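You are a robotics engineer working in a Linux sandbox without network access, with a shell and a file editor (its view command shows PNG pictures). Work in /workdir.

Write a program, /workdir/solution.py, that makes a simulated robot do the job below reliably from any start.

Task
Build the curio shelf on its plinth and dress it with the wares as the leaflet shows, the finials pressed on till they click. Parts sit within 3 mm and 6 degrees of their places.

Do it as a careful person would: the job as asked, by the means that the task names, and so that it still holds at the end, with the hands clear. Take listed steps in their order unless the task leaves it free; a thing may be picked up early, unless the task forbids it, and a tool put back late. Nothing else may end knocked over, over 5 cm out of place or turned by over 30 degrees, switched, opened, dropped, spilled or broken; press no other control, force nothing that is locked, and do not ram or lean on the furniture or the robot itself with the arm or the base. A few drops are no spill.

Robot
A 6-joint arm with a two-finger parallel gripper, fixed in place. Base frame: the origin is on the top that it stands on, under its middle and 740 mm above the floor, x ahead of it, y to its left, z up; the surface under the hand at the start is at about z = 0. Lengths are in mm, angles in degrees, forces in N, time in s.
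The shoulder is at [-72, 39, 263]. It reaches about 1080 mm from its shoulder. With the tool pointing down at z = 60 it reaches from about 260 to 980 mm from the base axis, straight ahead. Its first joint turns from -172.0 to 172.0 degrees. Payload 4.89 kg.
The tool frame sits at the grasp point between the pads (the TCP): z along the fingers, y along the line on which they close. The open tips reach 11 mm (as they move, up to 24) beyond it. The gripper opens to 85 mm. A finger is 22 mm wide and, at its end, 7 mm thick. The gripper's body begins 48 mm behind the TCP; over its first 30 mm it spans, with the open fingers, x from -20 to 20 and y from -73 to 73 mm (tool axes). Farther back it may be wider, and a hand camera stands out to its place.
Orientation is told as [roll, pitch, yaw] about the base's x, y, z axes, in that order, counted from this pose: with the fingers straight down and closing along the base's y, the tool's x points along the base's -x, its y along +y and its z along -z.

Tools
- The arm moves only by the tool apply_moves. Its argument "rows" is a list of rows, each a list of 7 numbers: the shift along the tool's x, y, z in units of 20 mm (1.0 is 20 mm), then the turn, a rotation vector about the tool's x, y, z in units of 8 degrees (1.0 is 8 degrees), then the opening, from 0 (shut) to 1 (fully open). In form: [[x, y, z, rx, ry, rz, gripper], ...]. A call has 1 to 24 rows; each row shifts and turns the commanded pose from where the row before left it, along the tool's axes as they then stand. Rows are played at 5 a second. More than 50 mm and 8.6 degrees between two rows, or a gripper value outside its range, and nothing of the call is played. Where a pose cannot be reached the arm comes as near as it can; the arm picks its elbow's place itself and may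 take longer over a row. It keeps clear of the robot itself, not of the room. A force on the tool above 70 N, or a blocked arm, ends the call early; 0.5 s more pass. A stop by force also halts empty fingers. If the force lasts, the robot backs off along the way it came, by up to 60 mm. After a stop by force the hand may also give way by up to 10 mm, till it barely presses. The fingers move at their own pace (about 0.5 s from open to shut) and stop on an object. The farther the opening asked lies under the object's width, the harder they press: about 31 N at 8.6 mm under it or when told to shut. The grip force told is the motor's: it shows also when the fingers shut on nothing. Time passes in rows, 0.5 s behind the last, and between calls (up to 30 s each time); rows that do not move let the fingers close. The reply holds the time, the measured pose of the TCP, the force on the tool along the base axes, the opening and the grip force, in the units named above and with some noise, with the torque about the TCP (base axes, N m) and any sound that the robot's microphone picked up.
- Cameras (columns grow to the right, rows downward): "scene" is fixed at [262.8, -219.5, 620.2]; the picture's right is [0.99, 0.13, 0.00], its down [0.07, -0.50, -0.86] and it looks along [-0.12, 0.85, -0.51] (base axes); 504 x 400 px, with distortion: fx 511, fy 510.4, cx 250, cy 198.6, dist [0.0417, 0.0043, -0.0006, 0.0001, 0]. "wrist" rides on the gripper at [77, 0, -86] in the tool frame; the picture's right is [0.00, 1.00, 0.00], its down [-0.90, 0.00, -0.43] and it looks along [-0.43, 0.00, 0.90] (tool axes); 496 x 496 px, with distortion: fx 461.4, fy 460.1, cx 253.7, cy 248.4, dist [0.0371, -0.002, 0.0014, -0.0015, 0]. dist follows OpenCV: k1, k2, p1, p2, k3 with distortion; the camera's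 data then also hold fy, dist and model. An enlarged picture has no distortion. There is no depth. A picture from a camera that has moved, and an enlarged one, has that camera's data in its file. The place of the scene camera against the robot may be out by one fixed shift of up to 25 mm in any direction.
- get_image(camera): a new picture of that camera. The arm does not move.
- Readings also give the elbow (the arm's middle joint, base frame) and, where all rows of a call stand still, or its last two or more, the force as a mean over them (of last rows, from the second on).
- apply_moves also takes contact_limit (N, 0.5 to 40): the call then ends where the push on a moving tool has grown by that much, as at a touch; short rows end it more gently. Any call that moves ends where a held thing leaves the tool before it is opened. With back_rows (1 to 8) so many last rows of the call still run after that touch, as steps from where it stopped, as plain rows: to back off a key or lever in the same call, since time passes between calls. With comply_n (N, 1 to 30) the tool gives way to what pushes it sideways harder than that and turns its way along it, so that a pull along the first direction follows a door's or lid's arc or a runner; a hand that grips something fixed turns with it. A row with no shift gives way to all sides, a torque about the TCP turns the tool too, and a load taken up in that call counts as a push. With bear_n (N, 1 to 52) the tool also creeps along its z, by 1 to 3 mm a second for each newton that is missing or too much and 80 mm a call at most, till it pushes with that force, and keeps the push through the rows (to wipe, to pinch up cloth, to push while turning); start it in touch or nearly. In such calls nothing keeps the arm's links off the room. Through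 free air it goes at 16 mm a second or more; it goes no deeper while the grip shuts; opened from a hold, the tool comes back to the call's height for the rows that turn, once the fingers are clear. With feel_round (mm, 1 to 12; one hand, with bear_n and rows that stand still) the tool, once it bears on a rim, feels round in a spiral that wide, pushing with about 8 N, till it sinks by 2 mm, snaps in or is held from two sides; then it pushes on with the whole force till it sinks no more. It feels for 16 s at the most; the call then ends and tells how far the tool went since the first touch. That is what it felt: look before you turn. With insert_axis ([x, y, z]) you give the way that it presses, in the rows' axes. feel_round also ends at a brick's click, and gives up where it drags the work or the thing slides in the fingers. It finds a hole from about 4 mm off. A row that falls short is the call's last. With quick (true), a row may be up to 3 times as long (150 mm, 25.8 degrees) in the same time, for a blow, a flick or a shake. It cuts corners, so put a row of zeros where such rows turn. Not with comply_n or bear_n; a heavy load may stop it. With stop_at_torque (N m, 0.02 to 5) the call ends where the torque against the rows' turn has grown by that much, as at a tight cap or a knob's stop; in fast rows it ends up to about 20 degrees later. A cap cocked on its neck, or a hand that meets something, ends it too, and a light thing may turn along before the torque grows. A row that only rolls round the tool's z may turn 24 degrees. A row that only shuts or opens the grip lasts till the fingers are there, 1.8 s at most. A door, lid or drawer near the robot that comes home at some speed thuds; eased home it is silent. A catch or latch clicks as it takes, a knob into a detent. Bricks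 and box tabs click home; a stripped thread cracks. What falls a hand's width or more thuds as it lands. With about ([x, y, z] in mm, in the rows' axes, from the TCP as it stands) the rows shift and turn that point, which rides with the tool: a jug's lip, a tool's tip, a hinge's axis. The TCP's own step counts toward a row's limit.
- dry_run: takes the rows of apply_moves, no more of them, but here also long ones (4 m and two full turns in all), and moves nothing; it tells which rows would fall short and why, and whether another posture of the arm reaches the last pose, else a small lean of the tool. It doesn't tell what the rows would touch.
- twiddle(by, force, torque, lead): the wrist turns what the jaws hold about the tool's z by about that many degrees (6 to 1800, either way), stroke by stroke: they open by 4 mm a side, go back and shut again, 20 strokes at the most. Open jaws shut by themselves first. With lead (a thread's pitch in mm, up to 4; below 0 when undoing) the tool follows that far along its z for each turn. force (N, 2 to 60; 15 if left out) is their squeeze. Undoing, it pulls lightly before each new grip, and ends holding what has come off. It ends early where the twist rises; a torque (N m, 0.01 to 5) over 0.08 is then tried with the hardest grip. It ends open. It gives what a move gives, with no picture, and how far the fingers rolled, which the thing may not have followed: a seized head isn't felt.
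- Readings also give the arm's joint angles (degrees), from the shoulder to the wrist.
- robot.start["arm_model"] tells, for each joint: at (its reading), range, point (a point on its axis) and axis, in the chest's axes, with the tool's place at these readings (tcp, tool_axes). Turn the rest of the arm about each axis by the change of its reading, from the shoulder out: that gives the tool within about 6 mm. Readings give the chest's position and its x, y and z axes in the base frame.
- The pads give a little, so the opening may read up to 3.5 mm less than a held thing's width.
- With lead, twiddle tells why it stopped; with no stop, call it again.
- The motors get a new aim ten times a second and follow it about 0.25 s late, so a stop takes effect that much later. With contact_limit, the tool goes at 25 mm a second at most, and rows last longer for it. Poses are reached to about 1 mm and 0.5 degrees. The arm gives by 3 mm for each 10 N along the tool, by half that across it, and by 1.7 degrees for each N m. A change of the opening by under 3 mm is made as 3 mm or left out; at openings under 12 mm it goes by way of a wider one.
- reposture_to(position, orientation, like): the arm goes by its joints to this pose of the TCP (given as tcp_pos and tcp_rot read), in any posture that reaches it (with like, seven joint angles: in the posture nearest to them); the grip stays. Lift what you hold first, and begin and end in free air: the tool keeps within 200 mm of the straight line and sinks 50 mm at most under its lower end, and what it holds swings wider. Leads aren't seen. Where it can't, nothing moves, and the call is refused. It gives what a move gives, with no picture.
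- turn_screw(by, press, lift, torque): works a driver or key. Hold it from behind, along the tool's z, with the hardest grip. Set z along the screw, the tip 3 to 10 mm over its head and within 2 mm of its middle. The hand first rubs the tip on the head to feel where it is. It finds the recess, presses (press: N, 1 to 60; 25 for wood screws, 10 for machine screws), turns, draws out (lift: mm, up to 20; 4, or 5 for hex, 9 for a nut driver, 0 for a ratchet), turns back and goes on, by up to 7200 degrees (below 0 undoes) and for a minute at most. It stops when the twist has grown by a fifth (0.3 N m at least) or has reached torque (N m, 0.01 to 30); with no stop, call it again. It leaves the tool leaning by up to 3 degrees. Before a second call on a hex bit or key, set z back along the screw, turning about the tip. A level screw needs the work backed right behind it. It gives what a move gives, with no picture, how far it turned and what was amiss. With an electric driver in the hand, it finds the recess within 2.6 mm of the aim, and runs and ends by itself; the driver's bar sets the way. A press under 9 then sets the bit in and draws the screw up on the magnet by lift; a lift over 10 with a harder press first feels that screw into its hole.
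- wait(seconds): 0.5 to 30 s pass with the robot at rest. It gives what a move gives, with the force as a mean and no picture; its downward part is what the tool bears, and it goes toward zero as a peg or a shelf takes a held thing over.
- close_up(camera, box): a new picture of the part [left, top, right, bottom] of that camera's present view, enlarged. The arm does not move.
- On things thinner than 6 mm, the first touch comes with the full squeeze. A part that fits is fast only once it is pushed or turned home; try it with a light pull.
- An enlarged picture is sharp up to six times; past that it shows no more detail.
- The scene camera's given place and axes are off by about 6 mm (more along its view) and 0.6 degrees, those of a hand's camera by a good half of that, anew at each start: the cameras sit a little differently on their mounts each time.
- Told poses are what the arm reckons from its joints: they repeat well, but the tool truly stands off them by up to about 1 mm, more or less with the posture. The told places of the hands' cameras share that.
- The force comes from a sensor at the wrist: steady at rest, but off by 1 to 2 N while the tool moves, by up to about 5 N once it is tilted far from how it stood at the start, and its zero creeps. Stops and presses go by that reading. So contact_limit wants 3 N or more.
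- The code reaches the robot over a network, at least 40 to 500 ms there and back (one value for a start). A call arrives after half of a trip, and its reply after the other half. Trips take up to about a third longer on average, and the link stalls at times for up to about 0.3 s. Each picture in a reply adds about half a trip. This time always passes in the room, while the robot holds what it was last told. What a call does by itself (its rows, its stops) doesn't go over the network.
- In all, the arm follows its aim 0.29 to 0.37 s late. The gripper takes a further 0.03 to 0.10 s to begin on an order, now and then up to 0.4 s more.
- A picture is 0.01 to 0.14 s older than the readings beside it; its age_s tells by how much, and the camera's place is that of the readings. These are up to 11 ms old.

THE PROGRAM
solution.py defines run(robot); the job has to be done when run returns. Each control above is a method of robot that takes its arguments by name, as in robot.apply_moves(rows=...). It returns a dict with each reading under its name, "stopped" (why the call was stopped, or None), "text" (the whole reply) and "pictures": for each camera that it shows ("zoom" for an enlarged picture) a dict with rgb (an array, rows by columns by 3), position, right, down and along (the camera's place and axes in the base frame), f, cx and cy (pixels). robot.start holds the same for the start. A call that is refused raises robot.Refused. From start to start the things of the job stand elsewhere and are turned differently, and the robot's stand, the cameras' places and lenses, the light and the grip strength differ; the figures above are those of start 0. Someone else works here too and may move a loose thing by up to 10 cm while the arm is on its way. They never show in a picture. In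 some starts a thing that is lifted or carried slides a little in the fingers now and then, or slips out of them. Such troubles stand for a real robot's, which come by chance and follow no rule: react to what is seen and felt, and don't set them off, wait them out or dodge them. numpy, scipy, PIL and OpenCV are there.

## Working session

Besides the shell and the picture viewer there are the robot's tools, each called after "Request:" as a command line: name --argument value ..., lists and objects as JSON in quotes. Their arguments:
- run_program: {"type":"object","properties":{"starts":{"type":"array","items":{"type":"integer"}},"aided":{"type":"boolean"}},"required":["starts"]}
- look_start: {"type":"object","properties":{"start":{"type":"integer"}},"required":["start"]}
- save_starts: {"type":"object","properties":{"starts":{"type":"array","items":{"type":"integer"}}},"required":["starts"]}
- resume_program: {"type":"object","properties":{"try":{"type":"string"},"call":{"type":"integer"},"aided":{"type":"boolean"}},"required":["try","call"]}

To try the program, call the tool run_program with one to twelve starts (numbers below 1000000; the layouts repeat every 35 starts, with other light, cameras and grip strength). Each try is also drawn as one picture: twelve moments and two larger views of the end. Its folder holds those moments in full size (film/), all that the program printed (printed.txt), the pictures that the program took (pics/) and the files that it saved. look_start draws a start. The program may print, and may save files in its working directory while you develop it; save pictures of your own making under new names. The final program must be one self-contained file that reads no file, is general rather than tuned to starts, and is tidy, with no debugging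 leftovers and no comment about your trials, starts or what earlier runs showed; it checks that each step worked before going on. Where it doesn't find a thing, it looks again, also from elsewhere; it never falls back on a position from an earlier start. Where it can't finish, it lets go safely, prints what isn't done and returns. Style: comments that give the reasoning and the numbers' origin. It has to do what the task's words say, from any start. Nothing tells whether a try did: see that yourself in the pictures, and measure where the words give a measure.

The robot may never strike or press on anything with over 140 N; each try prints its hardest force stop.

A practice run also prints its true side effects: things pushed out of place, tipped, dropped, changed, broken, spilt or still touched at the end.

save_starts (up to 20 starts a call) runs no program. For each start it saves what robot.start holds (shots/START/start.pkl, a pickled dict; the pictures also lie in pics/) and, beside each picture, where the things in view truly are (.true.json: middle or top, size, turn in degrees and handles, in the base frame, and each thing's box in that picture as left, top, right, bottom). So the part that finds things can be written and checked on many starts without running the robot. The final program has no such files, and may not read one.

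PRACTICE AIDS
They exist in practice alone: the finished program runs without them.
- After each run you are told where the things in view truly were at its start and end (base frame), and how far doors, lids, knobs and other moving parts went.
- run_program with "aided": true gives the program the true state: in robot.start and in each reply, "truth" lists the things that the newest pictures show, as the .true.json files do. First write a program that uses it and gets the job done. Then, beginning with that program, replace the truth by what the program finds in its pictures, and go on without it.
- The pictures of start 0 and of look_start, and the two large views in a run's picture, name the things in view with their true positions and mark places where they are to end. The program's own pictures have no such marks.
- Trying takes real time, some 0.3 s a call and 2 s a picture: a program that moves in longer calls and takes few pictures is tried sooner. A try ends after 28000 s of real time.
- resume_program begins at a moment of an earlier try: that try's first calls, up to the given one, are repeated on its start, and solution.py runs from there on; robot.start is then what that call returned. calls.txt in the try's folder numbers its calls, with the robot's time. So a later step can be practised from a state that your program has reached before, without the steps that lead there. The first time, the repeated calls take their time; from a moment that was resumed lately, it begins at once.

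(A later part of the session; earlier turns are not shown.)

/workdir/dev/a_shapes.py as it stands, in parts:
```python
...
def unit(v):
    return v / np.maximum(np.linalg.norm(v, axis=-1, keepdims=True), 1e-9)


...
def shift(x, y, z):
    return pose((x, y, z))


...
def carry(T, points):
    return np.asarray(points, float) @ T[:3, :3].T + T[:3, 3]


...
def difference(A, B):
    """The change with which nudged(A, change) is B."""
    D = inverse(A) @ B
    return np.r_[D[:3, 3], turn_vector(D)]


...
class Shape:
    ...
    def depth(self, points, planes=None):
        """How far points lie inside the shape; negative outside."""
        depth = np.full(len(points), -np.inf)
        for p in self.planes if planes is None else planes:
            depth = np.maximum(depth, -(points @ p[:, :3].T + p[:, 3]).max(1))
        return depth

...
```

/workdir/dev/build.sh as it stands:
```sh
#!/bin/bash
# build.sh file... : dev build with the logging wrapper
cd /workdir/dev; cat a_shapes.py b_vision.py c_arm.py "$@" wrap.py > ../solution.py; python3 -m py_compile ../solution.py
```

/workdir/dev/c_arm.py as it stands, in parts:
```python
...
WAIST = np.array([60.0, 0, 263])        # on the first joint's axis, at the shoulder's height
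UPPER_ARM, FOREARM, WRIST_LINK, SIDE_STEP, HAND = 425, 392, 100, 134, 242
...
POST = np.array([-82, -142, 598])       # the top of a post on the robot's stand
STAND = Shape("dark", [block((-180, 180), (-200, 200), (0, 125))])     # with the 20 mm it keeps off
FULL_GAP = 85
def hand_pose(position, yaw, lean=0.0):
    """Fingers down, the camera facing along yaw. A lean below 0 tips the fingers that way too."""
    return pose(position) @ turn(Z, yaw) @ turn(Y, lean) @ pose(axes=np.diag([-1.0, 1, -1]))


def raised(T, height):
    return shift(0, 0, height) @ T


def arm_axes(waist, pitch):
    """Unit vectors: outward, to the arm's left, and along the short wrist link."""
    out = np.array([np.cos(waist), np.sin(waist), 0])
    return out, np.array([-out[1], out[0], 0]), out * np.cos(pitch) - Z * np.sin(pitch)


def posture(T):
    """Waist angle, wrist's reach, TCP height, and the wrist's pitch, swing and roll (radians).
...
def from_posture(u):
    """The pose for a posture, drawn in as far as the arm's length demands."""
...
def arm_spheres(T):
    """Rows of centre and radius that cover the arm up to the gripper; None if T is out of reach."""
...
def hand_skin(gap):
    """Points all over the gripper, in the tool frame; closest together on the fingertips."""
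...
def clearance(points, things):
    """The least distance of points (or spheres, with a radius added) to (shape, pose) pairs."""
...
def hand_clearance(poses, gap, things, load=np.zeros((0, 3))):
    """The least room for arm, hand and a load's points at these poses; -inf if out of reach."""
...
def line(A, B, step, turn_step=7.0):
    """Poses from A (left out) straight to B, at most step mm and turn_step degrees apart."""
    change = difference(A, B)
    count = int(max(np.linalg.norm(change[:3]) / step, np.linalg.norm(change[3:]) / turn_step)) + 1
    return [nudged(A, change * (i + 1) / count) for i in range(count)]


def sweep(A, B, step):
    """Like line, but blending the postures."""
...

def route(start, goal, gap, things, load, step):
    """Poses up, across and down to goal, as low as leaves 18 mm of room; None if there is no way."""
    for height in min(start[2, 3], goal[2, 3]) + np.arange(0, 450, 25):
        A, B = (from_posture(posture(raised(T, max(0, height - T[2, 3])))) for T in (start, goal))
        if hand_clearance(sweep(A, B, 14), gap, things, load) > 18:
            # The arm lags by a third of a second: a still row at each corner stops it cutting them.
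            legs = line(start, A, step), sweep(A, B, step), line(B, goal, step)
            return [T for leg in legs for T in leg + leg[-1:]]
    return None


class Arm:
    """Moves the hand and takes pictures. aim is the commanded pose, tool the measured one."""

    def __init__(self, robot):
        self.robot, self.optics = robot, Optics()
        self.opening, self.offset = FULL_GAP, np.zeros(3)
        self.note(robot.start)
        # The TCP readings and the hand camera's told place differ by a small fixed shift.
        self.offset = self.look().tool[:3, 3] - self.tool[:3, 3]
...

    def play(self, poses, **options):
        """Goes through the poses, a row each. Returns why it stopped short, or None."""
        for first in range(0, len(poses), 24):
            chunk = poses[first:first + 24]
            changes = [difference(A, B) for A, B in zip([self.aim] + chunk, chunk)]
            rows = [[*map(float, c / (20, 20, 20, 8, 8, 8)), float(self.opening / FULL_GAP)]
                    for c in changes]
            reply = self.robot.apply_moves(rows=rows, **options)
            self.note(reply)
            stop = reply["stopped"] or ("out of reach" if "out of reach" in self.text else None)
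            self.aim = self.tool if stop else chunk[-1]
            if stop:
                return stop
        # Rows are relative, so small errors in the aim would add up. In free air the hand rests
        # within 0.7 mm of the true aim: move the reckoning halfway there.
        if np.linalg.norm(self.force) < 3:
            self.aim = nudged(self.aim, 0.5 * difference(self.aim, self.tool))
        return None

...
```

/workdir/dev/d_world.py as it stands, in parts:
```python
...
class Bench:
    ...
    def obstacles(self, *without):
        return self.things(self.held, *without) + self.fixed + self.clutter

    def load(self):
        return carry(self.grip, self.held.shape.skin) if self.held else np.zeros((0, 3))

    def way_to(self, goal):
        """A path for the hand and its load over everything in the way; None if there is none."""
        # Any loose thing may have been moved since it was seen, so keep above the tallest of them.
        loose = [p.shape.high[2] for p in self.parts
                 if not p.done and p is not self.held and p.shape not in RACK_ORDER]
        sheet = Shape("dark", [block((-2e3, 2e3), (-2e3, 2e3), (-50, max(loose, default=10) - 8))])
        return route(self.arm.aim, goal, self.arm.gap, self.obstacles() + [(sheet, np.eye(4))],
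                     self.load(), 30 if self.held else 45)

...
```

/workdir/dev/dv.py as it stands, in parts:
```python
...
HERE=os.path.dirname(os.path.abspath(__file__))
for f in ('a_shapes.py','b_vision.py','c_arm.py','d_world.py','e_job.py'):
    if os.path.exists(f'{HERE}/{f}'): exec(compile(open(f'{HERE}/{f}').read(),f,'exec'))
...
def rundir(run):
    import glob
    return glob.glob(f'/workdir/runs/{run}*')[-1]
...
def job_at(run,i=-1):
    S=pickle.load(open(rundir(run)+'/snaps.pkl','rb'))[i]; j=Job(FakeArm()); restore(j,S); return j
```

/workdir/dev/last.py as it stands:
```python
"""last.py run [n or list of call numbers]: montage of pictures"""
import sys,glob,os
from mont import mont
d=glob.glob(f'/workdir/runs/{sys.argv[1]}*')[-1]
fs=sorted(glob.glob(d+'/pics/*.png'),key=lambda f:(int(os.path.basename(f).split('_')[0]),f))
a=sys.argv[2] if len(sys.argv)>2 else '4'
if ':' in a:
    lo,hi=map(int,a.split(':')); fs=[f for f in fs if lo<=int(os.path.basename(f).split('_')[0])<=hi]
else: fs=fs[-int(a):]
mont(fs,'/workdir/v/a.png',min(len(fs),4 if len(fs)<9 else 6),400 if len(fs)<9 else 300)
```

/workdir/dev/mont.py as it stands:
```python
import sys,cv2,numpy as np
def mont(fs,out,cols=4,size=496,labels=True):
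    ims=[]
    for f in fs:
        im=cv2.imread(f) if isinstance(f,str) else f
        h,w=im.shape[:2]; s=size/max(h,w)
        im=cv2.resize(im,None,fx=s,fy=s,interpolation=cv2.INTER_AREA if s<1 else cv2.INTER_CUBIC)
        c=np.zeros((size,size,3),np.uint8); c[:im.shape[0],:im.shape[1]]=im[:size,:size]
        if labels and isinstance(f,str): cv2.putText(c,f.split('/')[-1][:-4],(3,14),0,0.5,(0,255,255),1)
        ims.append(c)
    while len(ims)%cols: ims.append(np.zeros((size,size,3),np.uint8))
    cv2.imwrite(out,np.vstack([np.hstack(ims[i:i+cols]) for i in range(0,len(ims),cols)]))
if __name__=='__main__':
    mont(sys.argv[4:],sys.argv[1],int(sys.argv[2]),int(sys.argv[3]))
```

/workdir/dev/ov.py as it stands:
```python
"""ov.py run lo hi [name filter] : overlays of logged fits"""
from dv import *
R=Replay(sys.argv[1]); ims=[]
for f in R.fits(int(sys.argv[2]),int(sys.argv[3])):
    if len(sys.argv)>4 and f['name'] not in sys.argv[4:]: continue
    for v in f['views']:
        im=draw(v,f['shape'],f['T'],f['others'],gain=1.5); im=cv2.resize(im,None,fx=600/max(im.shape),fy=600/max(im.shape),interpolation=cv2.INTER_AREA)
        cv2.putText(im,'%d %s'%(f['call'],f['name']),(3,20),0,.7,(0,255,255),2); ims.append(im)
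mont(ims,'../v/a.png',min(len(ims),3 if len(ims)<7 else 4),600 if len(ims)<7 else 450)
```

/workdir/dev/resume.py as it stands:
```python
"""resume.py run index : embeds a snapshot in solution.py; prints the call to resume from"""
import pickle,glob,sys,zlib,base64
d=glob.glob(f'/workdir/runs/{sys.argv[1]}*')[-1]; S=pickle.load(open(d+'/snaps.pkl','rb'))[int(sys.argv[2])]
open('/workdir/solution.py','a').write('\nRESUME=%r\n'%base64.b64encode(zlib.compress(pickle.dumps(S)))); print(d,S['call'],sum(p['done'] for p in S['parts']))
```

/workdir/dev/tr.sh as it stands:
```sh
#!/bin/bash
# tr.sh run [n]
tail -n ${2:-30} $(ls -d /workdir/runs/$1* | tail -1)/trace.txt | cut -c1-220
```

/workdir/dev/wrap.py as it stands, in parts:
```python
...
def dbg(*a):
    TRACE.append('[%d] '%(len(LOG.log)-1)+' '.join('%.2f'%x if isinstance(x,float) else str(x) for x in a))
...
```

View /workdir/start0/pics/000_scene.png

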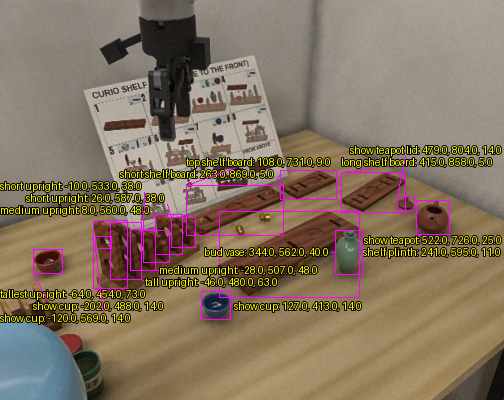

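```bash
cd /workdir/dev; python3 - <<'EOF'
s=open('c_arm.py').read()
a=s.index('def route('); b=s.index('class Arm:')
s=s[:a]+'''def way_up(T, height, room):
    """The pose at this height that the hand can rise to from T in a straight line, or None.

    It rises plumb if it can, else slanting. room gives the least room along a list of poses.
    """
    rise, out = max(0, height - T[2, 3]), unit((T[:3, 3] - WAIST) * (1, 1, 0))
    needed = min(room([T]), 7) - 1
    for way in (Z, -T[:3, 2] / max(-T[2, 2], 0.5), Z + 0.5 * out, Z - 0.5 * out):
        top = from_posture(posture(shift(*rise * way) @ T))
        if room(line(T, top, 15)) > needed:
            return top
    return None


def route(start, goal, room, step):
    """Poses up, across and down to goal, as low as leaves 18 mm of room; None if there is no way."""
    for height in min(start[2, 3], goal[2, 3]) + np.arange(0, 450, 25):
        A, B = way_up(start, height, room), way_up(goal, height, room)
        if A is not None and B is not None and room(sweep(A, B, 14), aloft=True) > 18:
            # The arm lags by a third of a second: a still row at each corner stops it cutting them.
            legs = line(start, A, step), sweep(A, B, step), line(B, goal, step)
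            return [T for leg in legs for T in leg + leg[-1:]]
    return None


'''+s[b:]
open('c_arm.py','w').write(s)
s=open('d_world.py').read()
s=s.replace('''        return route(self.arm.aim, goal, self.arm.gap, self.obstacles() + [(sheet, np.eye(4))],
                     self.load(), 30 if self.held else 45)''','''        things, load = self.obstacles(), self.load()

        def room(poses, aloft=False):
            return hand_clearance(poses, self.arm.gap, things + [(sheet, np.eye(4))] * aloft, load)
        return route(self.arm.aim, goal, room, 30 if self.held else 45)''')
open('d_world.py','w').write(s)
EOF
python3 - <<'EOF'
import pickle
S=pickle.load(open('/workdir/runs/022_start27/snaps.pkl','rb'))
print([(s['call'],sum(p['done'] for p in s['parts'])) for s in S])
EOF
wc -l ../runs/022_start27/calls.txt; tail -12 ../runs/022_start27/calls.txt | cut -c1-150
cat > t20.py <<'EOF'
from dv import *
j=job_at('022',-1)
p=j.held
print(p.name)
T=j.arm.aim
for h in (0,20,40,60,80,100,140):
    print(h,hand_clearance([raised(T,h-45)],j.arm.gap,j.fixed,j.load()),hand_clearance([raised(T,h-45)],j.arm.gap,j.obstacles(),j.load()))
print(T)
EOF
python3 t20.py
```

```text
[(1, 5), (19, 6), (37, 7), (46, 7)]
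185 ../runs/022_start27/calls.txt
174 325.5 s apply_moves
175 327.8 s apply_moves
176 327.9 s get_image
177 333.0 s apply_moves
178 333.1 s close_up
179 334.3 s apply_moves
180 337.6 s apply_moves
181 337.8 s close_up
182 339.4 s apply_moves
183 341.7 s apply_moves
184 341.8 s close_up
185 343.6 s apply_moves
white cup
0 15.239654124433827 15.239654124433827
20 15.239654124433827 15.239654124433827
40 15.239654124433827 15.239654124433827
60 15.239654124433827 15.239654124433827
80 15.239654124433827 15.239654124433827
100 15.579998898226478 15.579998898226478
140 34.89814417608085 34.89814417608085
[[  -0.13    0.99   -0.09   89.04]
 [   0.8     0.16    0.58 -241.33]
 [   0.59    0.     -0.81  102.35]
 [   0.      0.      0.      1.  ]]
```

```bash
cd /workdir/dev; python3 - <<'EOF'
import pickle
L=pickle.load(open('/workdir/runs/022_start27/log.pkl','rb'))
n,kw,r=L[46]
print(n,len(kw['rows']),kw['rows'][:3]); print(r['text']); print(r.keys())
D=pickle.load(open('/workdir/runs/020_start27/dry.pkl','rb'))
print(type(D),len(D)); print(D[0])
import collections,re
print(collections.Counter(re.sub(r'[-\d.]+','#',str(d[-1]))[:400] for d in D).most_common(8))
EOF
```

```text
apply_moves 24 [[0.8537003627517237, 0.0018004423920224611, -1.1823402894919326, 0.0, 0.0, 0.0, 0.4235294117647059], [0.8537003627517251, 0.0018004423920221057, -1.1823402894919355, 0.0, 0.0, 0.0, 0.4235294117647059], [0.8537003627517222, 0.0018004423920224611, -1.1823402894919297, 0.0, 0.0, 0.0, 0.4235294117647059]]
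t: 343.6
tcp_pos: [89.4, -242.3, 102.5]
tcp_rot: [0.1, 35.9, -80.7]
ft_force: [-2.4, 0.9, -1.7]
moment: [0.02, -0.27, -0.2]
finger_gap: 45.9
grasp_force: 35.2
joint angles: [-102.6, 8.8, 0.0, 138.1, 113.1, 102.5, -18.0]
elbow: [53.0, -64.9, 683.0]
out of reach, approached as far as the arm can: row 2 (row 2: the arm would meet the robot's body; short by 21.0 mm and 0.0 degrees)
joints allow a turn about the tool's z of: [20.0, 0.0]
chest position: [-0.0, -0.1, 263.0]
chest axes: [[1.0, 0.0, 0.0], [0.0, 1.0, 0.0], [0.0, 0.0, 1.0]]
dict_keys(['stopped', 'text', 't', 'tcp_pos', 'tcp_rot', 'ft_force', 'moment', 'finger_gap', 'grasp_force', 'joint angles', 'elbow', 'out of reach, approached as far as the arm can', "joints allow a turn about the tool's z of", 'chest position', 'chest axes', 'truth', 'pictures'])
<class 'list'> 1200
(array([[-7.93699615e-01,  5.88011658e-01,  1.55830715e-01,
         1.44486527e+02],
       [ 5.76995995e-01,  8.08852453e-01, -1.13284292e-01,
        -5.42855275e+02],
       [-1.92656540e-01,  0.00000000e+00, -9.81266252e-01,
         1.39665192e+02],
       [ 0.00000000e+00,  0.00000000e+00,  0.00000000e+00,
         1.00000000e+00]]), 'every row is in reach')
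[('every row is in reach', 1080), ("would fall short: row # (row #: the arm would meet the robot's body; short by # mm and # degrees; no clear posture reaches the last pose from here; it does with the tool turned by [#, #, #] degrees about the base axes)", 116), ("would fall short: row # (row #: the arm would meet the robot's body; short by # mm and # degrees; another posture of the arm reaches the last pose)", 4)]
```

```bash
cd /workdir/dev; cat > t20.py <<'EOF'
from dv import *
j=job_at('022',-1)
p=j.held
T=j.arm.aim
for h in (-45,-30,0,20,40):
    print(h,arm_spheres(raised(T,h)) is None)
EOF
python3 t20.py; ./build.sh d_world.py e_job.py; python3 resume.py 022 2
```

```text
-45 False
-30 False
0 False
20 False
40 False
/workdir/runs/022_start27 37 7
```

```bash
cd /workdir/dev; cat > t21.py <<'EOF'
from dv import *
def feats(T):
    waist, reach, _, pitch, swing, roll = posture(T)
    out, left, link = arm_axes(waist, pitch)
    wrist = T[:3, 3] - HAND * T[:3, 2]
    end = wrist - WRIST_LINK * link - SIDE_STEP * left
    stretch = np.linalg.norm(end - WAIST)
    lift = np.arctan2(end[2] - WAIST[2], (end - WAIST) @ out) + np.arccos((stretch ** 2 + UPPER_ARM ** 2 - FOREARM ** 2) / (2 * stretch * UPPER_ARM))
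    elbow = WAIST + UPPER_ARM * (out * np.cos(lift) + Z * np.sin(lift))
    upper_arm = np.linspace(WAIST, elbow, 30) + 138 * left
    forearm = np.linspace(elbow, end, 30) + 7 * left
    post = np.linspace(POST * (1, 1, 0), POST, 60)
    hand = carry(T, [(0, 0, 0), (0, 0, -HAND), (0, 0, -120), (80, 0, -100)])
    return dict(waist=np.degrees(waist),stretch=stretch,fp=cdist(forearm, post).min(),hp=cdist(hand, post).min(),hu=cdist(hand, upper_arm).min(1),hf=cdist(hand, forearm).min(1),end=end,elbow=elbow,stand=-STAND.depth(carry(T,hand_skin(46))).max())
if __name__=='__main__':
    j=job_at('022',-1)
    T=j.arm.aim
    for h in (-45,-30,0,20,40): print(h,feats(raised(T,h)))
    D=pickle.load(open('/workdir/runs/020_start27/dry.pkl','rb'))+pickle.load(open('/workdir/runs/019_start27/dry.pkl','rb'))
    print(len(D))
    import collections
    print(collections.Counter((('every' in t), arm_spheres(T) is not None and clearance(carry(T,hand_skin(85)),[(STAND,np.eye(4))])>0) for T,t in D))
EOF
python3 t21.py; python3 - <<'EOF'
import pickle
L=pickle.load(open('/workdir/runs/022_start27/log.pkl','rb'))
print(pickle.load(open('/workdir/shots/27/start.pkl','rb'))['arm_model'])
EOF
```

```text
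-45 {'waist': np.float64(-102.67668024685503), 'stretch': np.float64(281.63371056005724), 'fp': np.float64(114.39200537208788), 'hp': np.float64(193.81045677374718), 'hu': array([313.02, 348.09, 315.23, 243.85]), 'hf': array([267.03, 161.64, 185.1 , 153.19]), 'end': array([  -0.97, -271.05,  309.16]), 'elbow': array([  32.85, -120.7 ,  669.59]), 'stand': np.float64(15.239654124433827)}
-30 {'waist': np.float64(-102.67668024685503), 'stretch': np.float64(284.4772329614359), 'fp': np.float64(114.48073308386252), 'hp': np.float64(193.8054231662271), 'hu': array([303.38, 348.73, 310.39, 239.49]), 'hf': array([267.03, 161.64, 185.1 , 153.19]), 'end': array([  -0.97, -271.05,  324.16]), 'elbow': array([  37.3 , -100.9 ,  675.22]), 'stand': np.float64(15.239654124433827)}
0 {'waist': np.float64(-102.67668024685503), 'stretch': np.float64(292.39834878557883), 'fp': np.float64(114.43114653269106), 'hp': np.float64(193.8109933984262), 'hu': array([285.48, 351.29, 302.71, 233.43]), 'hf': array([267.03, 161.64, 185.1 , 153.19]), 'end': array([  -0.97, -271.05,  354.16]), 'elbow': array([ 45.83, -62.99, 683.07]), 'stand': np.float64(15.239654124433827)}
20 {'waist': np.float64(-102.67668024685503), 'stretch': np.float64(299.23757546798544), 'fp': np.float64(114.42690868157553), 'hp': np.float64(193.81518110370456), 'hu': array([274.73, 353.95, 299.16, 231.4 ]), 'hf': array([267.03, 161.64, 185.1 , 153.19]), 'end': array([  -0.97, -271.05,  374.16]), 'elbow': array([ 51.13, -39.41, 686.08]), 'stand': np.float64(15.239654124433827)}
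40 {'waist': np.float64(-102.67668024685503), 'stretch': np.float64(307.2286750474043), 'fp': np.float64(114.38597457819297), 'hp': np.float64(193.8197481543354), 'hu': array([265.04, 357.35, 296.91, 230.65]), 'hf': array([267.03, 161.64, 185.1 , 153.19]), 'end': array([  -0.97, -271.05,  394.16]), 'elbow': array([ 56.06, -17.5 , 687.62]), 'stand': np.float64(15.239654124433827)}
2100
Counter({(True, True): 1353, (False, False): 447, (True, False): 299, (False, True): 1})
{'at': [-70.27, -4.98, 0.0, 110.13, 105.1, 90.15, -70.4], 'range': [[-170.0, 170.0], [-95.0, 112.0], [0.0, 0.0], [2.0, 164.0], [-66.0, 273.0], [-170.0, 170.0], [-175.0, 175.0]], 'point': [[60.0, 0.0, 0.0], [189.9, 46.6, 0.0], [189.9, 46.6, 0.0], [54.1, 37.1, 423.4], [181.9, -319.1, 321.0], [301.4, -276.2, 321.0], [334.9, -370.3, 220.9]], 'axis': [[0.0, 0.0, 1.0], [0.9413, 0.3376, 0.0], [0.0, 0.0, 0.0], [0.9413, 0.3376, 0.0], [-0.9413, -0.3376, 0.0], [-0.3376, 0.9413, 0.001], [-0.0029, 0.0, -1.0]], 'slides': [False, False, False, False, False, False, False], 'tcp': [334.5, -370.3, 78.8], 'tool_axes': [[-1.0, -0.0023, 0.0029], [-0.0023, 1.0, 0.0], [-0.0029, 0.0, -1.0]]}
```

```bash
cd /workdir/dev; cat > x5.py <<'EOF'
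def run(robot):
    import pickle
    arm=Arm(robot); rng=np.random.default_rng(1); out=[]
    def rows(poses,gap):
        return [[*map(float,difference(A,B)/(20,20,20,8,8,8)),gap/85] for A,B in zip([arm.aim]+poses,poses)]
    while len(out)<900:
        b=rng.uniform(-100,110); h=rng.choice([8,25,45,60,80,100,120,140,170,200]); lean=rng.choice([0,0,12,-12,24,-24,36,-36,50]); yaw=b+rng.uniform(-180,180); gap=float(rng.choice([15,46,63,85]))
        d=np.array([np.cos(np.radians(b)),np.sin(np.radians(b)),0])
        A=hand_pose(480*d+h*Z,yaw,lean); B=hand_pose(170*d+h*Z,yaw,lean)
        if arm_spheres(A) is None: continue
        lead=sweep(arm.aim,A,150)
        lead=lead[::-1][::max(1,len(lead)//6)][::-1]
        try: t=robot.dry_run(rows=rows(lead+[B],gap))['text']
        except robot.Refused as e: t='refused '+str(e)
        out.append((A,B,gap,len(lead),t))
    pickle.dump(out,open('dry.pkl','wb'))
    for o in out[:5]: print(o[2:])
EOF
cat a_shapes.py b_vision.py c_arm.py x5.py > ../solution.py; echo 'def dbgfit(*a): pass' >> ../solution.py
```

```text
(no output)
```

Request:
run_program --starts '[27]' --aided true

```text
start 27: the program ran to its end; ended at 112 s after 901 calls; force stops 0; side effects: none; picture: runs/023_start27/film.png
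truly, at the start (base frame, mm): shelf plinth middle [262.0, -525.0, 11.0], turned -99.0 degrees; medium upright middle [385.0, -234.0, 48.0], turned -90.0 degrees; medium upright middle [385.0, -298.0, 48.0], turned -90.0 degrees; tallest upright middle [385.0, -170.0, 73.0], turned -90.0 degrees; short upright middle [385.0, -330.0, 38.0], turned -90.0 degrees; tall upright middle [385.0, -202.0, 63.0], turned -90.0 degrees; short upright middle [385.0, -266.0, 38.0], turned -90.0 degrees; long shelf board middle [268.0, -797.0, 5.0], turned -117.0 degrees; short shelf board middle [397.0, -766.0, 5.0], turned -75.0 degrees; top shelf board middle [420.0, -492.0, 9.0], turned 81.0 degrees; show cup middle [262.0, -281.0, 14.0], turned -155.0 degrees; bud vase middle [176.0, -310.0, 40.0], turned -88.0 degrees; show teapot middle [117.0, -515.0, 25.0], turned 141.0 degrees; show teapot lid middle [70.0, -665.0, 14.0], turned 131.0 degrees; brass finial middle [166.0, -728.0, 8.0], turned -130.0 degrees; brass finial middle [31.0, -476.0, 8.0], turned 16.0 degrees
truly, at the end (base frame, mm): shelf plinth middle [262.0, -525.0, 11.0], turned -99.0 degrees; medium upright middle [385.0, -234.0, 48.0], turned -90.0 degrees; medium upright middle [385.0, -298.0, 48.0], turned -90.0 degrees; tallest upright middle [385.0, -170.0, 73.0], turned -90.0 degrees; short upright middle [385.0, -330.0, 38.0], turned -90.0 degrees; tall upright middle [385.0, -202.0, 63.0], turned -90.0 degrees; short upright middle [385.0, -266.0, 38.0], turned -90.0 degrees; long shelf board middle [268.0, -797.0, 5.0], turned -117.0 degrees; short shelf board middle [397.0, -766.0, 5.0], turned -75.0 degrees; top shelf board middle [420.0, -492.0, 9.0], turned 81.0 degrees; show cup middle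 [262.0, -281.0, 14.0], turned -155.0 degrees; bud vase middle [176.0, -310.0, 40.0], turned -88.0 degrees; show teapot middle [117.0, -515.0, 25.0], turned 141.0 degrees; show teapot lid middle [70.0, -665.0, 14.0], turned 131.0 degrees; brass finial middle [166.0, -728.0, 8.0], turned -130.0 degrees; brass finial middle [31.0, -476.0, 8.0], turned 16.0 degrees
(85.0, 6, "would fall short: row 7 (row 7: the arm would meet the robot's body; short by 215.0 mm and 0.0 degrees; no clear posture reaches the last pose from here)")
(46.0, 6, 'would fall short: row 7 (row 7: joint 6 at its end (1 is at the shoulder); short by 76.0 mm and 0.0 degrees; no clear posture reaches the last pose from here; it does with the tool turned by [1.0, 12.0, 9.0] degrees about the base axes)')
(85.0, 8, "would fall short: row 9 (row 9: the arm would meet the robot's body; short by 255.0 mm and 0.0 degrees; no clear posture reaches the last pose from here)")
(46.0, 8, "would fall short: row 9 (row 9: the arm would meet the robot's body; short by 78.0 mm and 0.0 degrees; no clear posture reaches the last pose from here)")
(46.0, 7, "would fall short: row 8 (row 8: the arm would meet the robot's body; short by 205.0 mm and 0.0 degrees; no clear posture reaches the last pose from here)")
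```

```bash
cd /workdir/dev; cat > t22.py <<'EOF'
from t21 import *
import re
D=pickle.load(open('/workdir/runs/023_start27/dry.pkl','rb'))
B_=[]
for A,B,gap,n,t in D:
    m=re.match(r"would fall short: row (\d+) \(row \d+: the arm would meet the robot's body; short by ([\d.]+) mm and ([\d.]+)",t)
    if m and int(m[1])==n+1:
        s=float(m[2]); T=shift(*unit(A[:3,3]-B[:3,3])*s)@B
        B_.append((T,gap))
print(len(B_))
pickle.dump(B_,open('bound.pkl','wb'))
def boxd(p,hx,hy,z0,z1,cx=0):
    d=np.abs(p-(cx,0,(z0+z1)/2))-(hx,hy,(z1-z0)/2); return np.linalg.norm(np.maximum(d,0),axis=-1)+np.minimum(d.max(-1),0)
rows=[]
for T,gap in B_:
    f=feats(T)
    sk=carry(T,hand_skin(int(gap)))
    rows.append((T[2,3],gap,boxd(sk,160,180,0,105).min(),boxd(carry(T,[(0,0,0)]),160,180,0,105)[0],f['fp'],f['hp'],f['hu'].min(),f['hf'].min(),f['stretch'],T[0,3],T[1,3],arm_spheres(T) is None))
R=np.array(rows)
ok=R[:,-1]==0
print(ok.sum())
for h in np.unique(R[:,0].round()):
    m=ok&(R[:,0].round()==h); print(h,m.sum(),np.percentile(R[m,2],[0,10,50,90,100]) if m.any() else '')
m=ok&(R[:,2]>36); print(R[m][np.argsort(-R[m,2])][:40].round())
EOF
python3 t22.py
```

```text
844
127
8.0 18 [-50.91 -24.34  45.54 128.27 147.27]
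25.0 15 [-48.79 -39.15   8.8   68.38  82.38]
45.0 6 [-30.15 -26.7   -3.    64.94  78.28]
60.0 10 [-27.44   2.42  32.58 145.08 164.02]
80.0 17 [-35.66 -30.18  12.62 139.3  176.24]
100.0 5 [-27.19 -25.92   6.12  18.23  19.64]
120.0 3 [-5.91 -4.78 -0.22 19.82 24.83]
140.0 8 [11.21 13.5  46.9  79.21 85.2 ]
170.0 21 [ 41.77  50.64  90.86 117.39 134.25]
200.0 24 [ 69.17  75.8  111.17 146.82 154.39]
[[  80.   85.  176.  307.  336.  462.  157.  130.  194.  467.   28.    0.]
 [  60.   85.  164.  270.  112.  263.  245.  148.  239.    5. -450.    0.]
 [ 200.   15.  154.  182.  119.  391.  265.  162.  179.  -68.  335.    0.]
 [  80.   85.  153.  293.  383.  457.  180.  132.  211.   82.  473.    0.]
 [ 200.   85.  151.  203.  119.  473.  292.  162.  237.  -30.  360.    0.]
 [ 200.   15.  148.  177.  117.  503.  308.  162.  270.   94.  329.    0.]
 [   8.   15.  147.  234.  283.  439.  186.  144.  166.  394.  -90.    0.]
 [ 200.   46.  145.  193.  199.  360.  169.  162.  214.  328.    9.    0.]
 [ 200.   15.  144.  172.  123.  477.  301.  162.  265.   27.  323.    0.]
 [  60.   63.  143.  237.  111.  269.  275.  161.  215.  227. -407.    0.]
 [ 200.   63.  142.  186.  115.  439.  273.  162.  189.  134.  339.    0.]
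 [   8.   85.  142.  234.  335.  482.  200.  143.  189.  394.   -7.    0.]
 [ 200.   46.  138.  167.  170.  290.  166.  162.  187.  297. -119.    0.]
 [ 200.   85.  135.  171.  122.  478.  301.  162.  265.   29.  323.    0.]
 [ 170.   63.  134.  169.  111.  468.  274.  162.  209.   76.  336.    0.]
 [ 200.   85.  131.  188.  207.  395.  168.  162.  216.  322.  102.    0.]
 [  80.   15.  130.  269.  366.  464.  171.  134.  188.  146.  449.    0.]
 [ 200.   85.  130.  173.  113.  506.  306.  162.  269.  114.  324.    0.]
 [   8.   46.  122.  208.  113.  276.  291.  161.  239.   46. -388.    0.]
 [ 200.   85.  122.  166.  121.  404.  232.  162.  230.   31.  317.    0.]
 [ 170.   15.  122.  142.  115.  409.  215.  162.  232.   98.  306.    0.]
 [ 170.   85.  117.  156.  121.  402.  227.  162.  201.  -20.  321.    0.]
 [ 200.   85.  115.  162.  123.  425.  251.  162.  238.   42.  311.    0.]
 [ 170.   15.  114.  139.  112.  435.  247.  162.  231.  109.  303.    0.]
 [ 170.   15.  113.  141.  114.  480.  277.  162.  231.   93.  305.    0.]
 [   8.   15.  112.  226.  348.  483.  189.  139.  190.  347.  306.    0.]
 [ 170.   85.  108.  138.  120.  459.  274.  162.  228.   33.  302.    0.]
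 [ 200.   63.  107.  145.  208.  305.  172.  162.  189.  270.  -10.    0.]
 [ 170.   63.  107.  159.  205.  379.  166.  162.  198.  305.   45.    0.]
 [  80.   85.  106.  243.  121.  258.  166.  134.  179.  268. -398.    0.]
 [   8.   85.  106.  199.  182.  296.  258.  153.  238.   96. -379.    0.]
 [ 200.   15.  105.  135.  189.  400.  170.  162.  189.  256.   72.    0.]
 [ 200.   85.  102.  139.  150.  278.  156.  162.  216.  261. -140.    0.]
 [ 170.   46.  101.  141.  119.  464.  275.  162.  229.   45.  305.    0.]
 [ 200.   85.   98.  132.  176.  403.  155.  162.  165.  230.  240.    0.]
 [ 170.   46.   95.  136.  115.  435.  228.  162.  205.  120.  299.    0.]
 [ 200.   46.   94.  130.  175.  280.  157.  162.  204.  249. -111.    0.]
 [ 170.   46.   94.  134.  112.  463.  264.  162.  244.   67.  297.    0.]
 [ 170.   15.   91.  118.  121.  354.  183.  162.  216.  -18.  278.    0.]
 [ 200.   15.   89.  119.  167.  414.  170.  162.  192.  228.  204.    0.]]
```

```bash
cd /workdir/dev; python3 - <<'EOF'
s=open('c_arm.py').read()
a=s.index('def way_up('); b=s.index('class Arm:')
s=s[:a]+'''def ways_up(T):
    """Ways to rise from T, for each mm of height: plumb, along the fingers, outward and inward."""
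    out = unit((T[:3, 3] - WAIST) * (1, 1, 0))
    return Z, -T[:3, 2] / max(-T[2, 2], 0.5), Z + 0.6 * out, Z - 0.6 * out


def routes(start, goal, room):
    """Yields the upper corners of clear ways up from start, across and down to goal, plainest first.

    room tells the least room along a list of poses. Each way is as low as leaves 18 mm across.
    """
    ends = start, goal
    needed = [min(room([T]), 7) - 1 for T in ends]
    for choice in sorted(itertools.product(range(4), repeat=2), key=sum):
        for height in min(start[2, 3], goal[2, 3]) + np.arange(0, 450, 25):
            tops = [from_posture(posture(shift(*max(0, height - T[2, 3]) * ways_up(T)[i]) @ T))
                    for T, i in zip(ends, choice)]
            if room(sweep(*tops, 14), aloft=True) > 18:
                if all(room(line(T, top, 12)) > least for T, top, least in zip(ends, tops, needed)):
                    yield tops
                break


'''+s[b:]
s=s.replace('''    def play(self, poses, **options):''','''    def rows(self, poses):
        changes = [difference(A, B) for A, B in zip([self.aim] + poses, poses)]
        return [[*map(float, c / (20, 20, 20, 8, 8, 8)), float(self.opening / FULL_GAP)]
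                for c in changes]

    def reaches(self, poses):
        """Whether the arm can go straight from one of these poses to the next, by a dry run."""
        try:
            return "fall short" not in self.robot.dry_run(rows=self.rows(poses))["text"]
        except self.robot.Refused:      # too long to be tried at once; the move itself will tell
            return True

    def play(self, poses, **options):''')
s=s.replace('''            changes = [difference(A, B) for A, B in zip([self.aim] + chunk, chunk)]
            rows = [[*map(float, c / (20, 20, 20, 8, 8, 8)), float(self.opening / FULL_GAP)]
                    for c in changes]
            reply = self.robot.apply_moves(rows=rows, **options)''','''            reply = self.robot.apply_moves(rows=self.rows(chunk), **options)''')
open('c_arm.py','w').write(s)
s=open('d_world.py').read()
s=s.replace('''        return route(self.arm.aim, goal, room, 30 if self.held else 45)''','''        start, step = self.arm.aim, 30 if self.held else 45
        for A, B in routes(start, goal, room):
            across = sweep(A, B, step)
            if self.arm.reaches([A, *across[::-(len(across) // 8 + 1)][::-1], goal]):
                # The arm lags by a third of a second: a still row stops it cutting a corner.
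                legs = line(start, A, step), across, line(B, goal, step)
                return [T for leg in legs for T in leg + leg[-1:]]
            dbg('dry run fails')
        return None''')
open('d_world.py','w').write(s)
EOF
./build.sh d_world.py e_job.py; python3 resume.py 022 2
```

```text
/workdir/runs/022_start27 37 7
```

Request:
resume_program --try "022_start27" --call 176 --aided true

```text
start 27: the program ran to its end; ended at 389 s after 46 calls; force stops 0; side effects: cs up f is still touched; picture: runs/024_start27/film.png
truly, at the start (base frame, mm): shelf plinth middle [262.0, -525.0, 11.0], turned -99.0 degrees; medium upright middle [385.0, -234.0, 48.0], turned -90.0 degrees; medium upright middle [385.0, -298.0, 48.0], turned -90.0 degrees; tallest upright middle [385.0, -170.0, 73.0], turned -90.0 degrees; short upright middle [385.0, -330.0, 38.0], turned -90.0 degrees; tall upright middle [385.0, -202.0, 63.0], turned -90.0 degrees; short upright middle [385.0, -266.0, 38.0], turned -90.0 degrees; long shelf board middle [268.0, -797.0, 5.0], turned -117.0 degrees; short shelf board middle [397.0, -766.0, 5.0], turned -75.0 degrees; top shelf board middle [420.0, -492.0, 9.0], turned 81.0 degrees; show cup middle [262.0, -281.0, 14.0], turned -155.0 degrees; bud vase middle [176.0, -310.0, 40.0], turned -88.0 degrees; show teapot middle [117.0, -515.0, 25.0], turned 141.0 degrees; show teapot lid middle [70.0, -665.0, 14.0], turned 131.0 degrees; brass finial middle [166.0, -728.0, 8.0], turned -130.0 degrees; brass finial middle [31.0, -476.0, 8.0], turned 16.0 degrees
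truly, at the end (base frame, mm): shelf plinth middle [262.0, -525.0, 11.0], turned -99.0 degrees; medium upright middle [281.0, -408.0, 53.0], turned -99.0 degrees; medium upright middle [261.0, -527.0, 52.0], turned -100.0 degrees; tallest upright middle [243.0, -644.0, 77.0], turned -99.0 degrees; short upright middle [385.0, -330.0, 38.0], turned -90.0 degrees; tall upright middle [277.0, -439.0, 141.0], turned -100.0 degrees; short upright middle [256.0, -553.0, 111.0], turned -100.0 degrees; long shelf board middle [269.0, -480.0, 89.0], turned -100.0 degrees; short shelf board middle [397.0, -766.0, 5.0], turned -75.0 degrees; top shelf board middle [420.0, -492.0, 9.0], turned 81.0 degrees; show cup middle [272.0, -466.0, 33.0], turned 40.0 degrees; show cup middle [268.0, -483.0, 105.0], turned 24.0 degrees; show cup middle [262.0, -281.0, 14.0], turned -155.0 degrees; bud vase middle [251.0, -587.0, 59.0], turned 52.0 degrees; show teapot middle [117.0, -515.0, 25.0], turned 141.0 degrees; show teapot lid middle [70.0, -665.0, 14.0], turned 131.0 degrees
File "solution.py", line 1554, in run | job.build() | File "solution.py", line 1548, in build | self.place(part, goal) | File "solution.py", line 1476, in place | tool = self.tool_for(self.seat(part, view)) | File "solution.py", line 1439, in seat | self.see_shelf(view) | File "solution.py", line 1422, in see_shelf | raise Trouble("the shelf isn't where it was") | <run_path>.Trouble: the shelf isn't where it was | 
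calls 47 real 34 cpu 7
```

```bash
cd /workdir/dev; ./tr.sh 024 50; python3 last.py 024 8
```

```text
[7]  refit [ 0.17  0.21  0.76 -0.   -0.   -0.  ] 0.94 1.0 285.26
[8]  gap 45.90 48 [-1.8  0.1 -0.5]
[10]  held [ 0.5  -1.33 -4.3   0.22 -0.05 -0.02] 0.94 0.9720943 202.91
[11] dry run fails
[12] dry run fails
[15]  held [-0.25  1.04  4.27 -0.54 -0.11  0.02] 0.92 0.98934364 195.96
[15]  shelf [ 0.75  0.81  0.15 -0.07 -0.   -0.14] 0.83 0.9766632 435.94
[15]  support [ 0.81 -0.16 -0.06 -0.    0.   -0.13] 0.89 0.9090232 86.12
[15]  miss [ -0.07  -3.19 -16.     0.52   0.37   0.01] lag [ 0.09  0.32 -0.06 -0.05 -0.04 -0.04]
[17]  held [ 0.05  0.3   0.2   0.83  0.07 -0.01] 0.87 0.9773782 195.98
[17]  shelf [ 0.1  -0.32  0.03 -0.02  0.01 -0.21] 0.73 0.9575192 413.26
[17]  support [ 0.51 -0.1   0.11  0.   -0.    0.46] 0.94 0.9912608 92.20
[17]  miss [-0.83 -1.13  0.8  -0.7   0.08  0.  ] lag [ 0.07  0.4   0.26  0.07 -0.16 -0.05]
[19]  held [-0.04  0.49  0.18  1.29  0.15 -0.01] 0.87 0.9793976 195.61
[19]  shelf [-0.29 -0.17 -0.03 -0.02  0.01  0.  ] 0.73 0.96964127 418.47
[19]  support [ 0.08  0.14 -0.02 -0.   -0.    0.05] 0.72 0.9806669 95.04
[19]  miss [ 0.1  -0.99  0.62 -1.54  0.2   0.03] lag [-0.08 -0.11  0.23 -0.07  0.08 -0.09]
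[21]  held [-0.04  0.34  0.13  0.83  0.07 -0.  ] 0.87 0.97707766 195.43
[21]  shelf [ 0.21  0.04  0.2  -0.02  0.    0.02] 0.71 0.94254625 430.57
[21]  support [-0.02 -0.3   0.13  0.    0.    0.37] 0.86 0.98731613 100.73
[21]  miss [-0.62 -0.12 -0.26 -1.04 -0.14  0.05] lag [-0.05  0.16 -0.52  0.04  0.12  0.02]
[23]  held [ 0.02  0.08  0.03  0.19 -0.04  0.01] 0.89 0.9692845 195.31
[23]  shelf [-0.04 -0.04 -0.24 -0.01 -0.01  0.01] 0.80 0.9288991 418.70
[23]  support [-0.03 -0.16  0.13  0.   -0.    0.37] 0.85 0.9667296 97.86
[23]  miss [-0.35 -0.62  0.83 -0.14 -0.01  0.05] lag [ 0.01  0.15  0.3   0.08 -0.02  0.04]
[24] stop stopped in row 8: the force on the tool changed by as much as was asked; the commanded pos [ 269.54 -481.93  124.05] [-1.4  0.5 -0.6]
[24]  down 1.74 [-0.24  0.23 -2.25  0.09  0.15  0.05] [-1.4  0.5 -0.6] []
[27]  shelf [ 0.11  0.29  0.95  0.03 -0.03  0.06] 0.87 0.9979239 1039.19
[27]  support [-1.    0.45 -0.08  0.    0.01 -0.59] 0.91 1.0 413.04
[27]  placed [ 2.71 -0.17  0.65  0.48 -0.51 99.77] 0.90 1.0 280.21
[27] == lower short upright 0 [ 0. 90. 32.]
[30]  refit [-1.01 -0.24 -0.37 -0.06  0.05 -0.2 ] 0.93 1.0 310.71
[32]  at grip [ 0.76 -0.41 -0.34  0.02 -0.29  0.1 ]
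[33]  refit [ 0.61 -0.   -0.87 -0.03 -0.   -0.  ] 0.94 0.9515906 319.56
[34]  gap 58.10 58 [0.  0.1 1.4]
[36]  held [ 1.2  -0.06 -0.17 -0.24  0.72 -0.12] 0.85 0.95138806 289.37
[40]  held [-0.09 -0.07  0.15 -0.07 -0.19 -0.04] 0.82 0.9300935 289.01
[40]  shelf [-1.04 -0.33  0.05  0.01 -0.01  0.18] 0.91 0.98613155 540.23
[40]  support [ 0.26  0.26  0.25  0.   -0.02 -0.29] 0.97 0.96230084 316.10
[40]  miss [ -1.24  -0.99 -11.8   -0.18  -0.22  -0.19] lag [-0.61  0.37  0.34 -0.07  0.14 -0.07]
[42]  held [ 0.15  0.06 -0.25 -0.03  0.21 -0.07] 0.79 0.9304434 287.25
[42]  shelf [ 0.42  0.02  0.68 -0.    0.    0.25] 0.92 0.9831459 335.50
[42]  support [ 1.15 -0.6   0.07 -0.   -0.01 -0.46] 0.66 0.962963 203.11
[42]  miss [ 1.38 -1.54 -2.09 -0.13 -0.41 -0.35] lag [-0.36  0.2   0.23 -0.03  0.06 -0.11]
[44]  held [-0.03 -0.08  0.37  0.09 -1.44  0.  ] 0.76 0.9495044 284.97
[44]  shelf [ 2.99  1.16  0.16 -0.   -0.01 -1.3 ] 0.65 0.94275385 298.89
[44]  support [-0.    0.08 -0.   -0.    0.    0.01] 0.02 0.8333333 132.59
[44]  miss [ 4.19  1.06 -9.58  0.11  1.33 -1.13] lag [0.06 0.09 0.16 0.14 0.01 0.07]
[46]  held [-1.05 -0.05  0.85  0.11  1.57  0.14] 0.67 0.96326613 286.20
[46]  shelf [-1.39  0.1  -0.05  0.01  0.02  1.82] 0.29 0.7532837 274.57
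```

View /workdir/v/a.png

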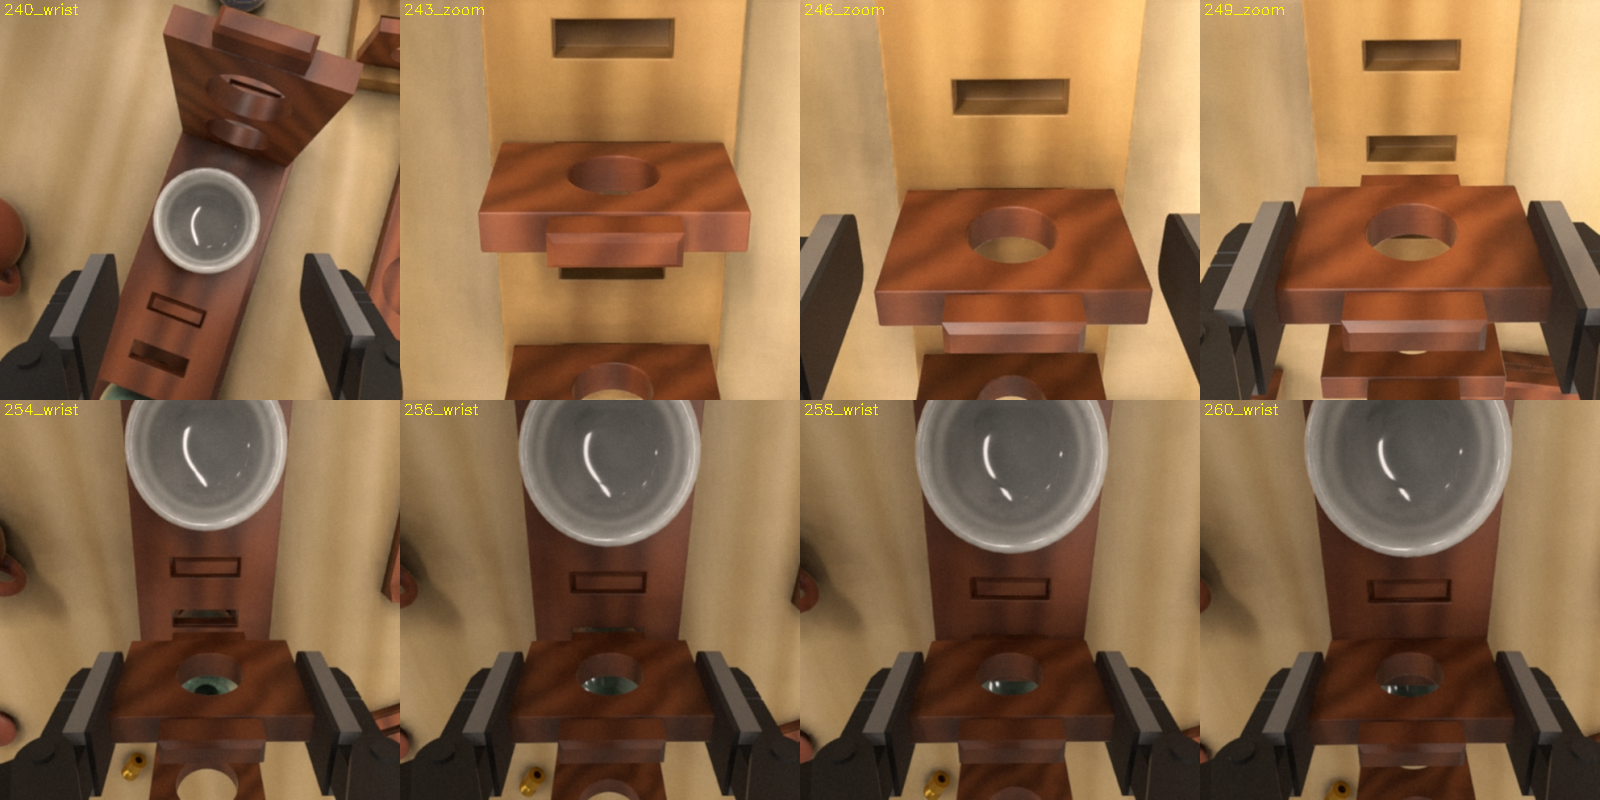

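```bash
cd /workdir/dev; python3 - <<'EOF'
from dv import *
S=pickle.load(open(rundir('024')+'/snaps.pkl','rb'))
for s in S:
    R=s['parts'][17]['pose'][:3,:3]; print(np.abs(R.T@R-np.eye(3)).max())
EOF
python3 ov.py 024 7 23 WHITE_CUP
```

```text
2.411141745495282e-05
0.0174241931722684
0.3774469336223446
```

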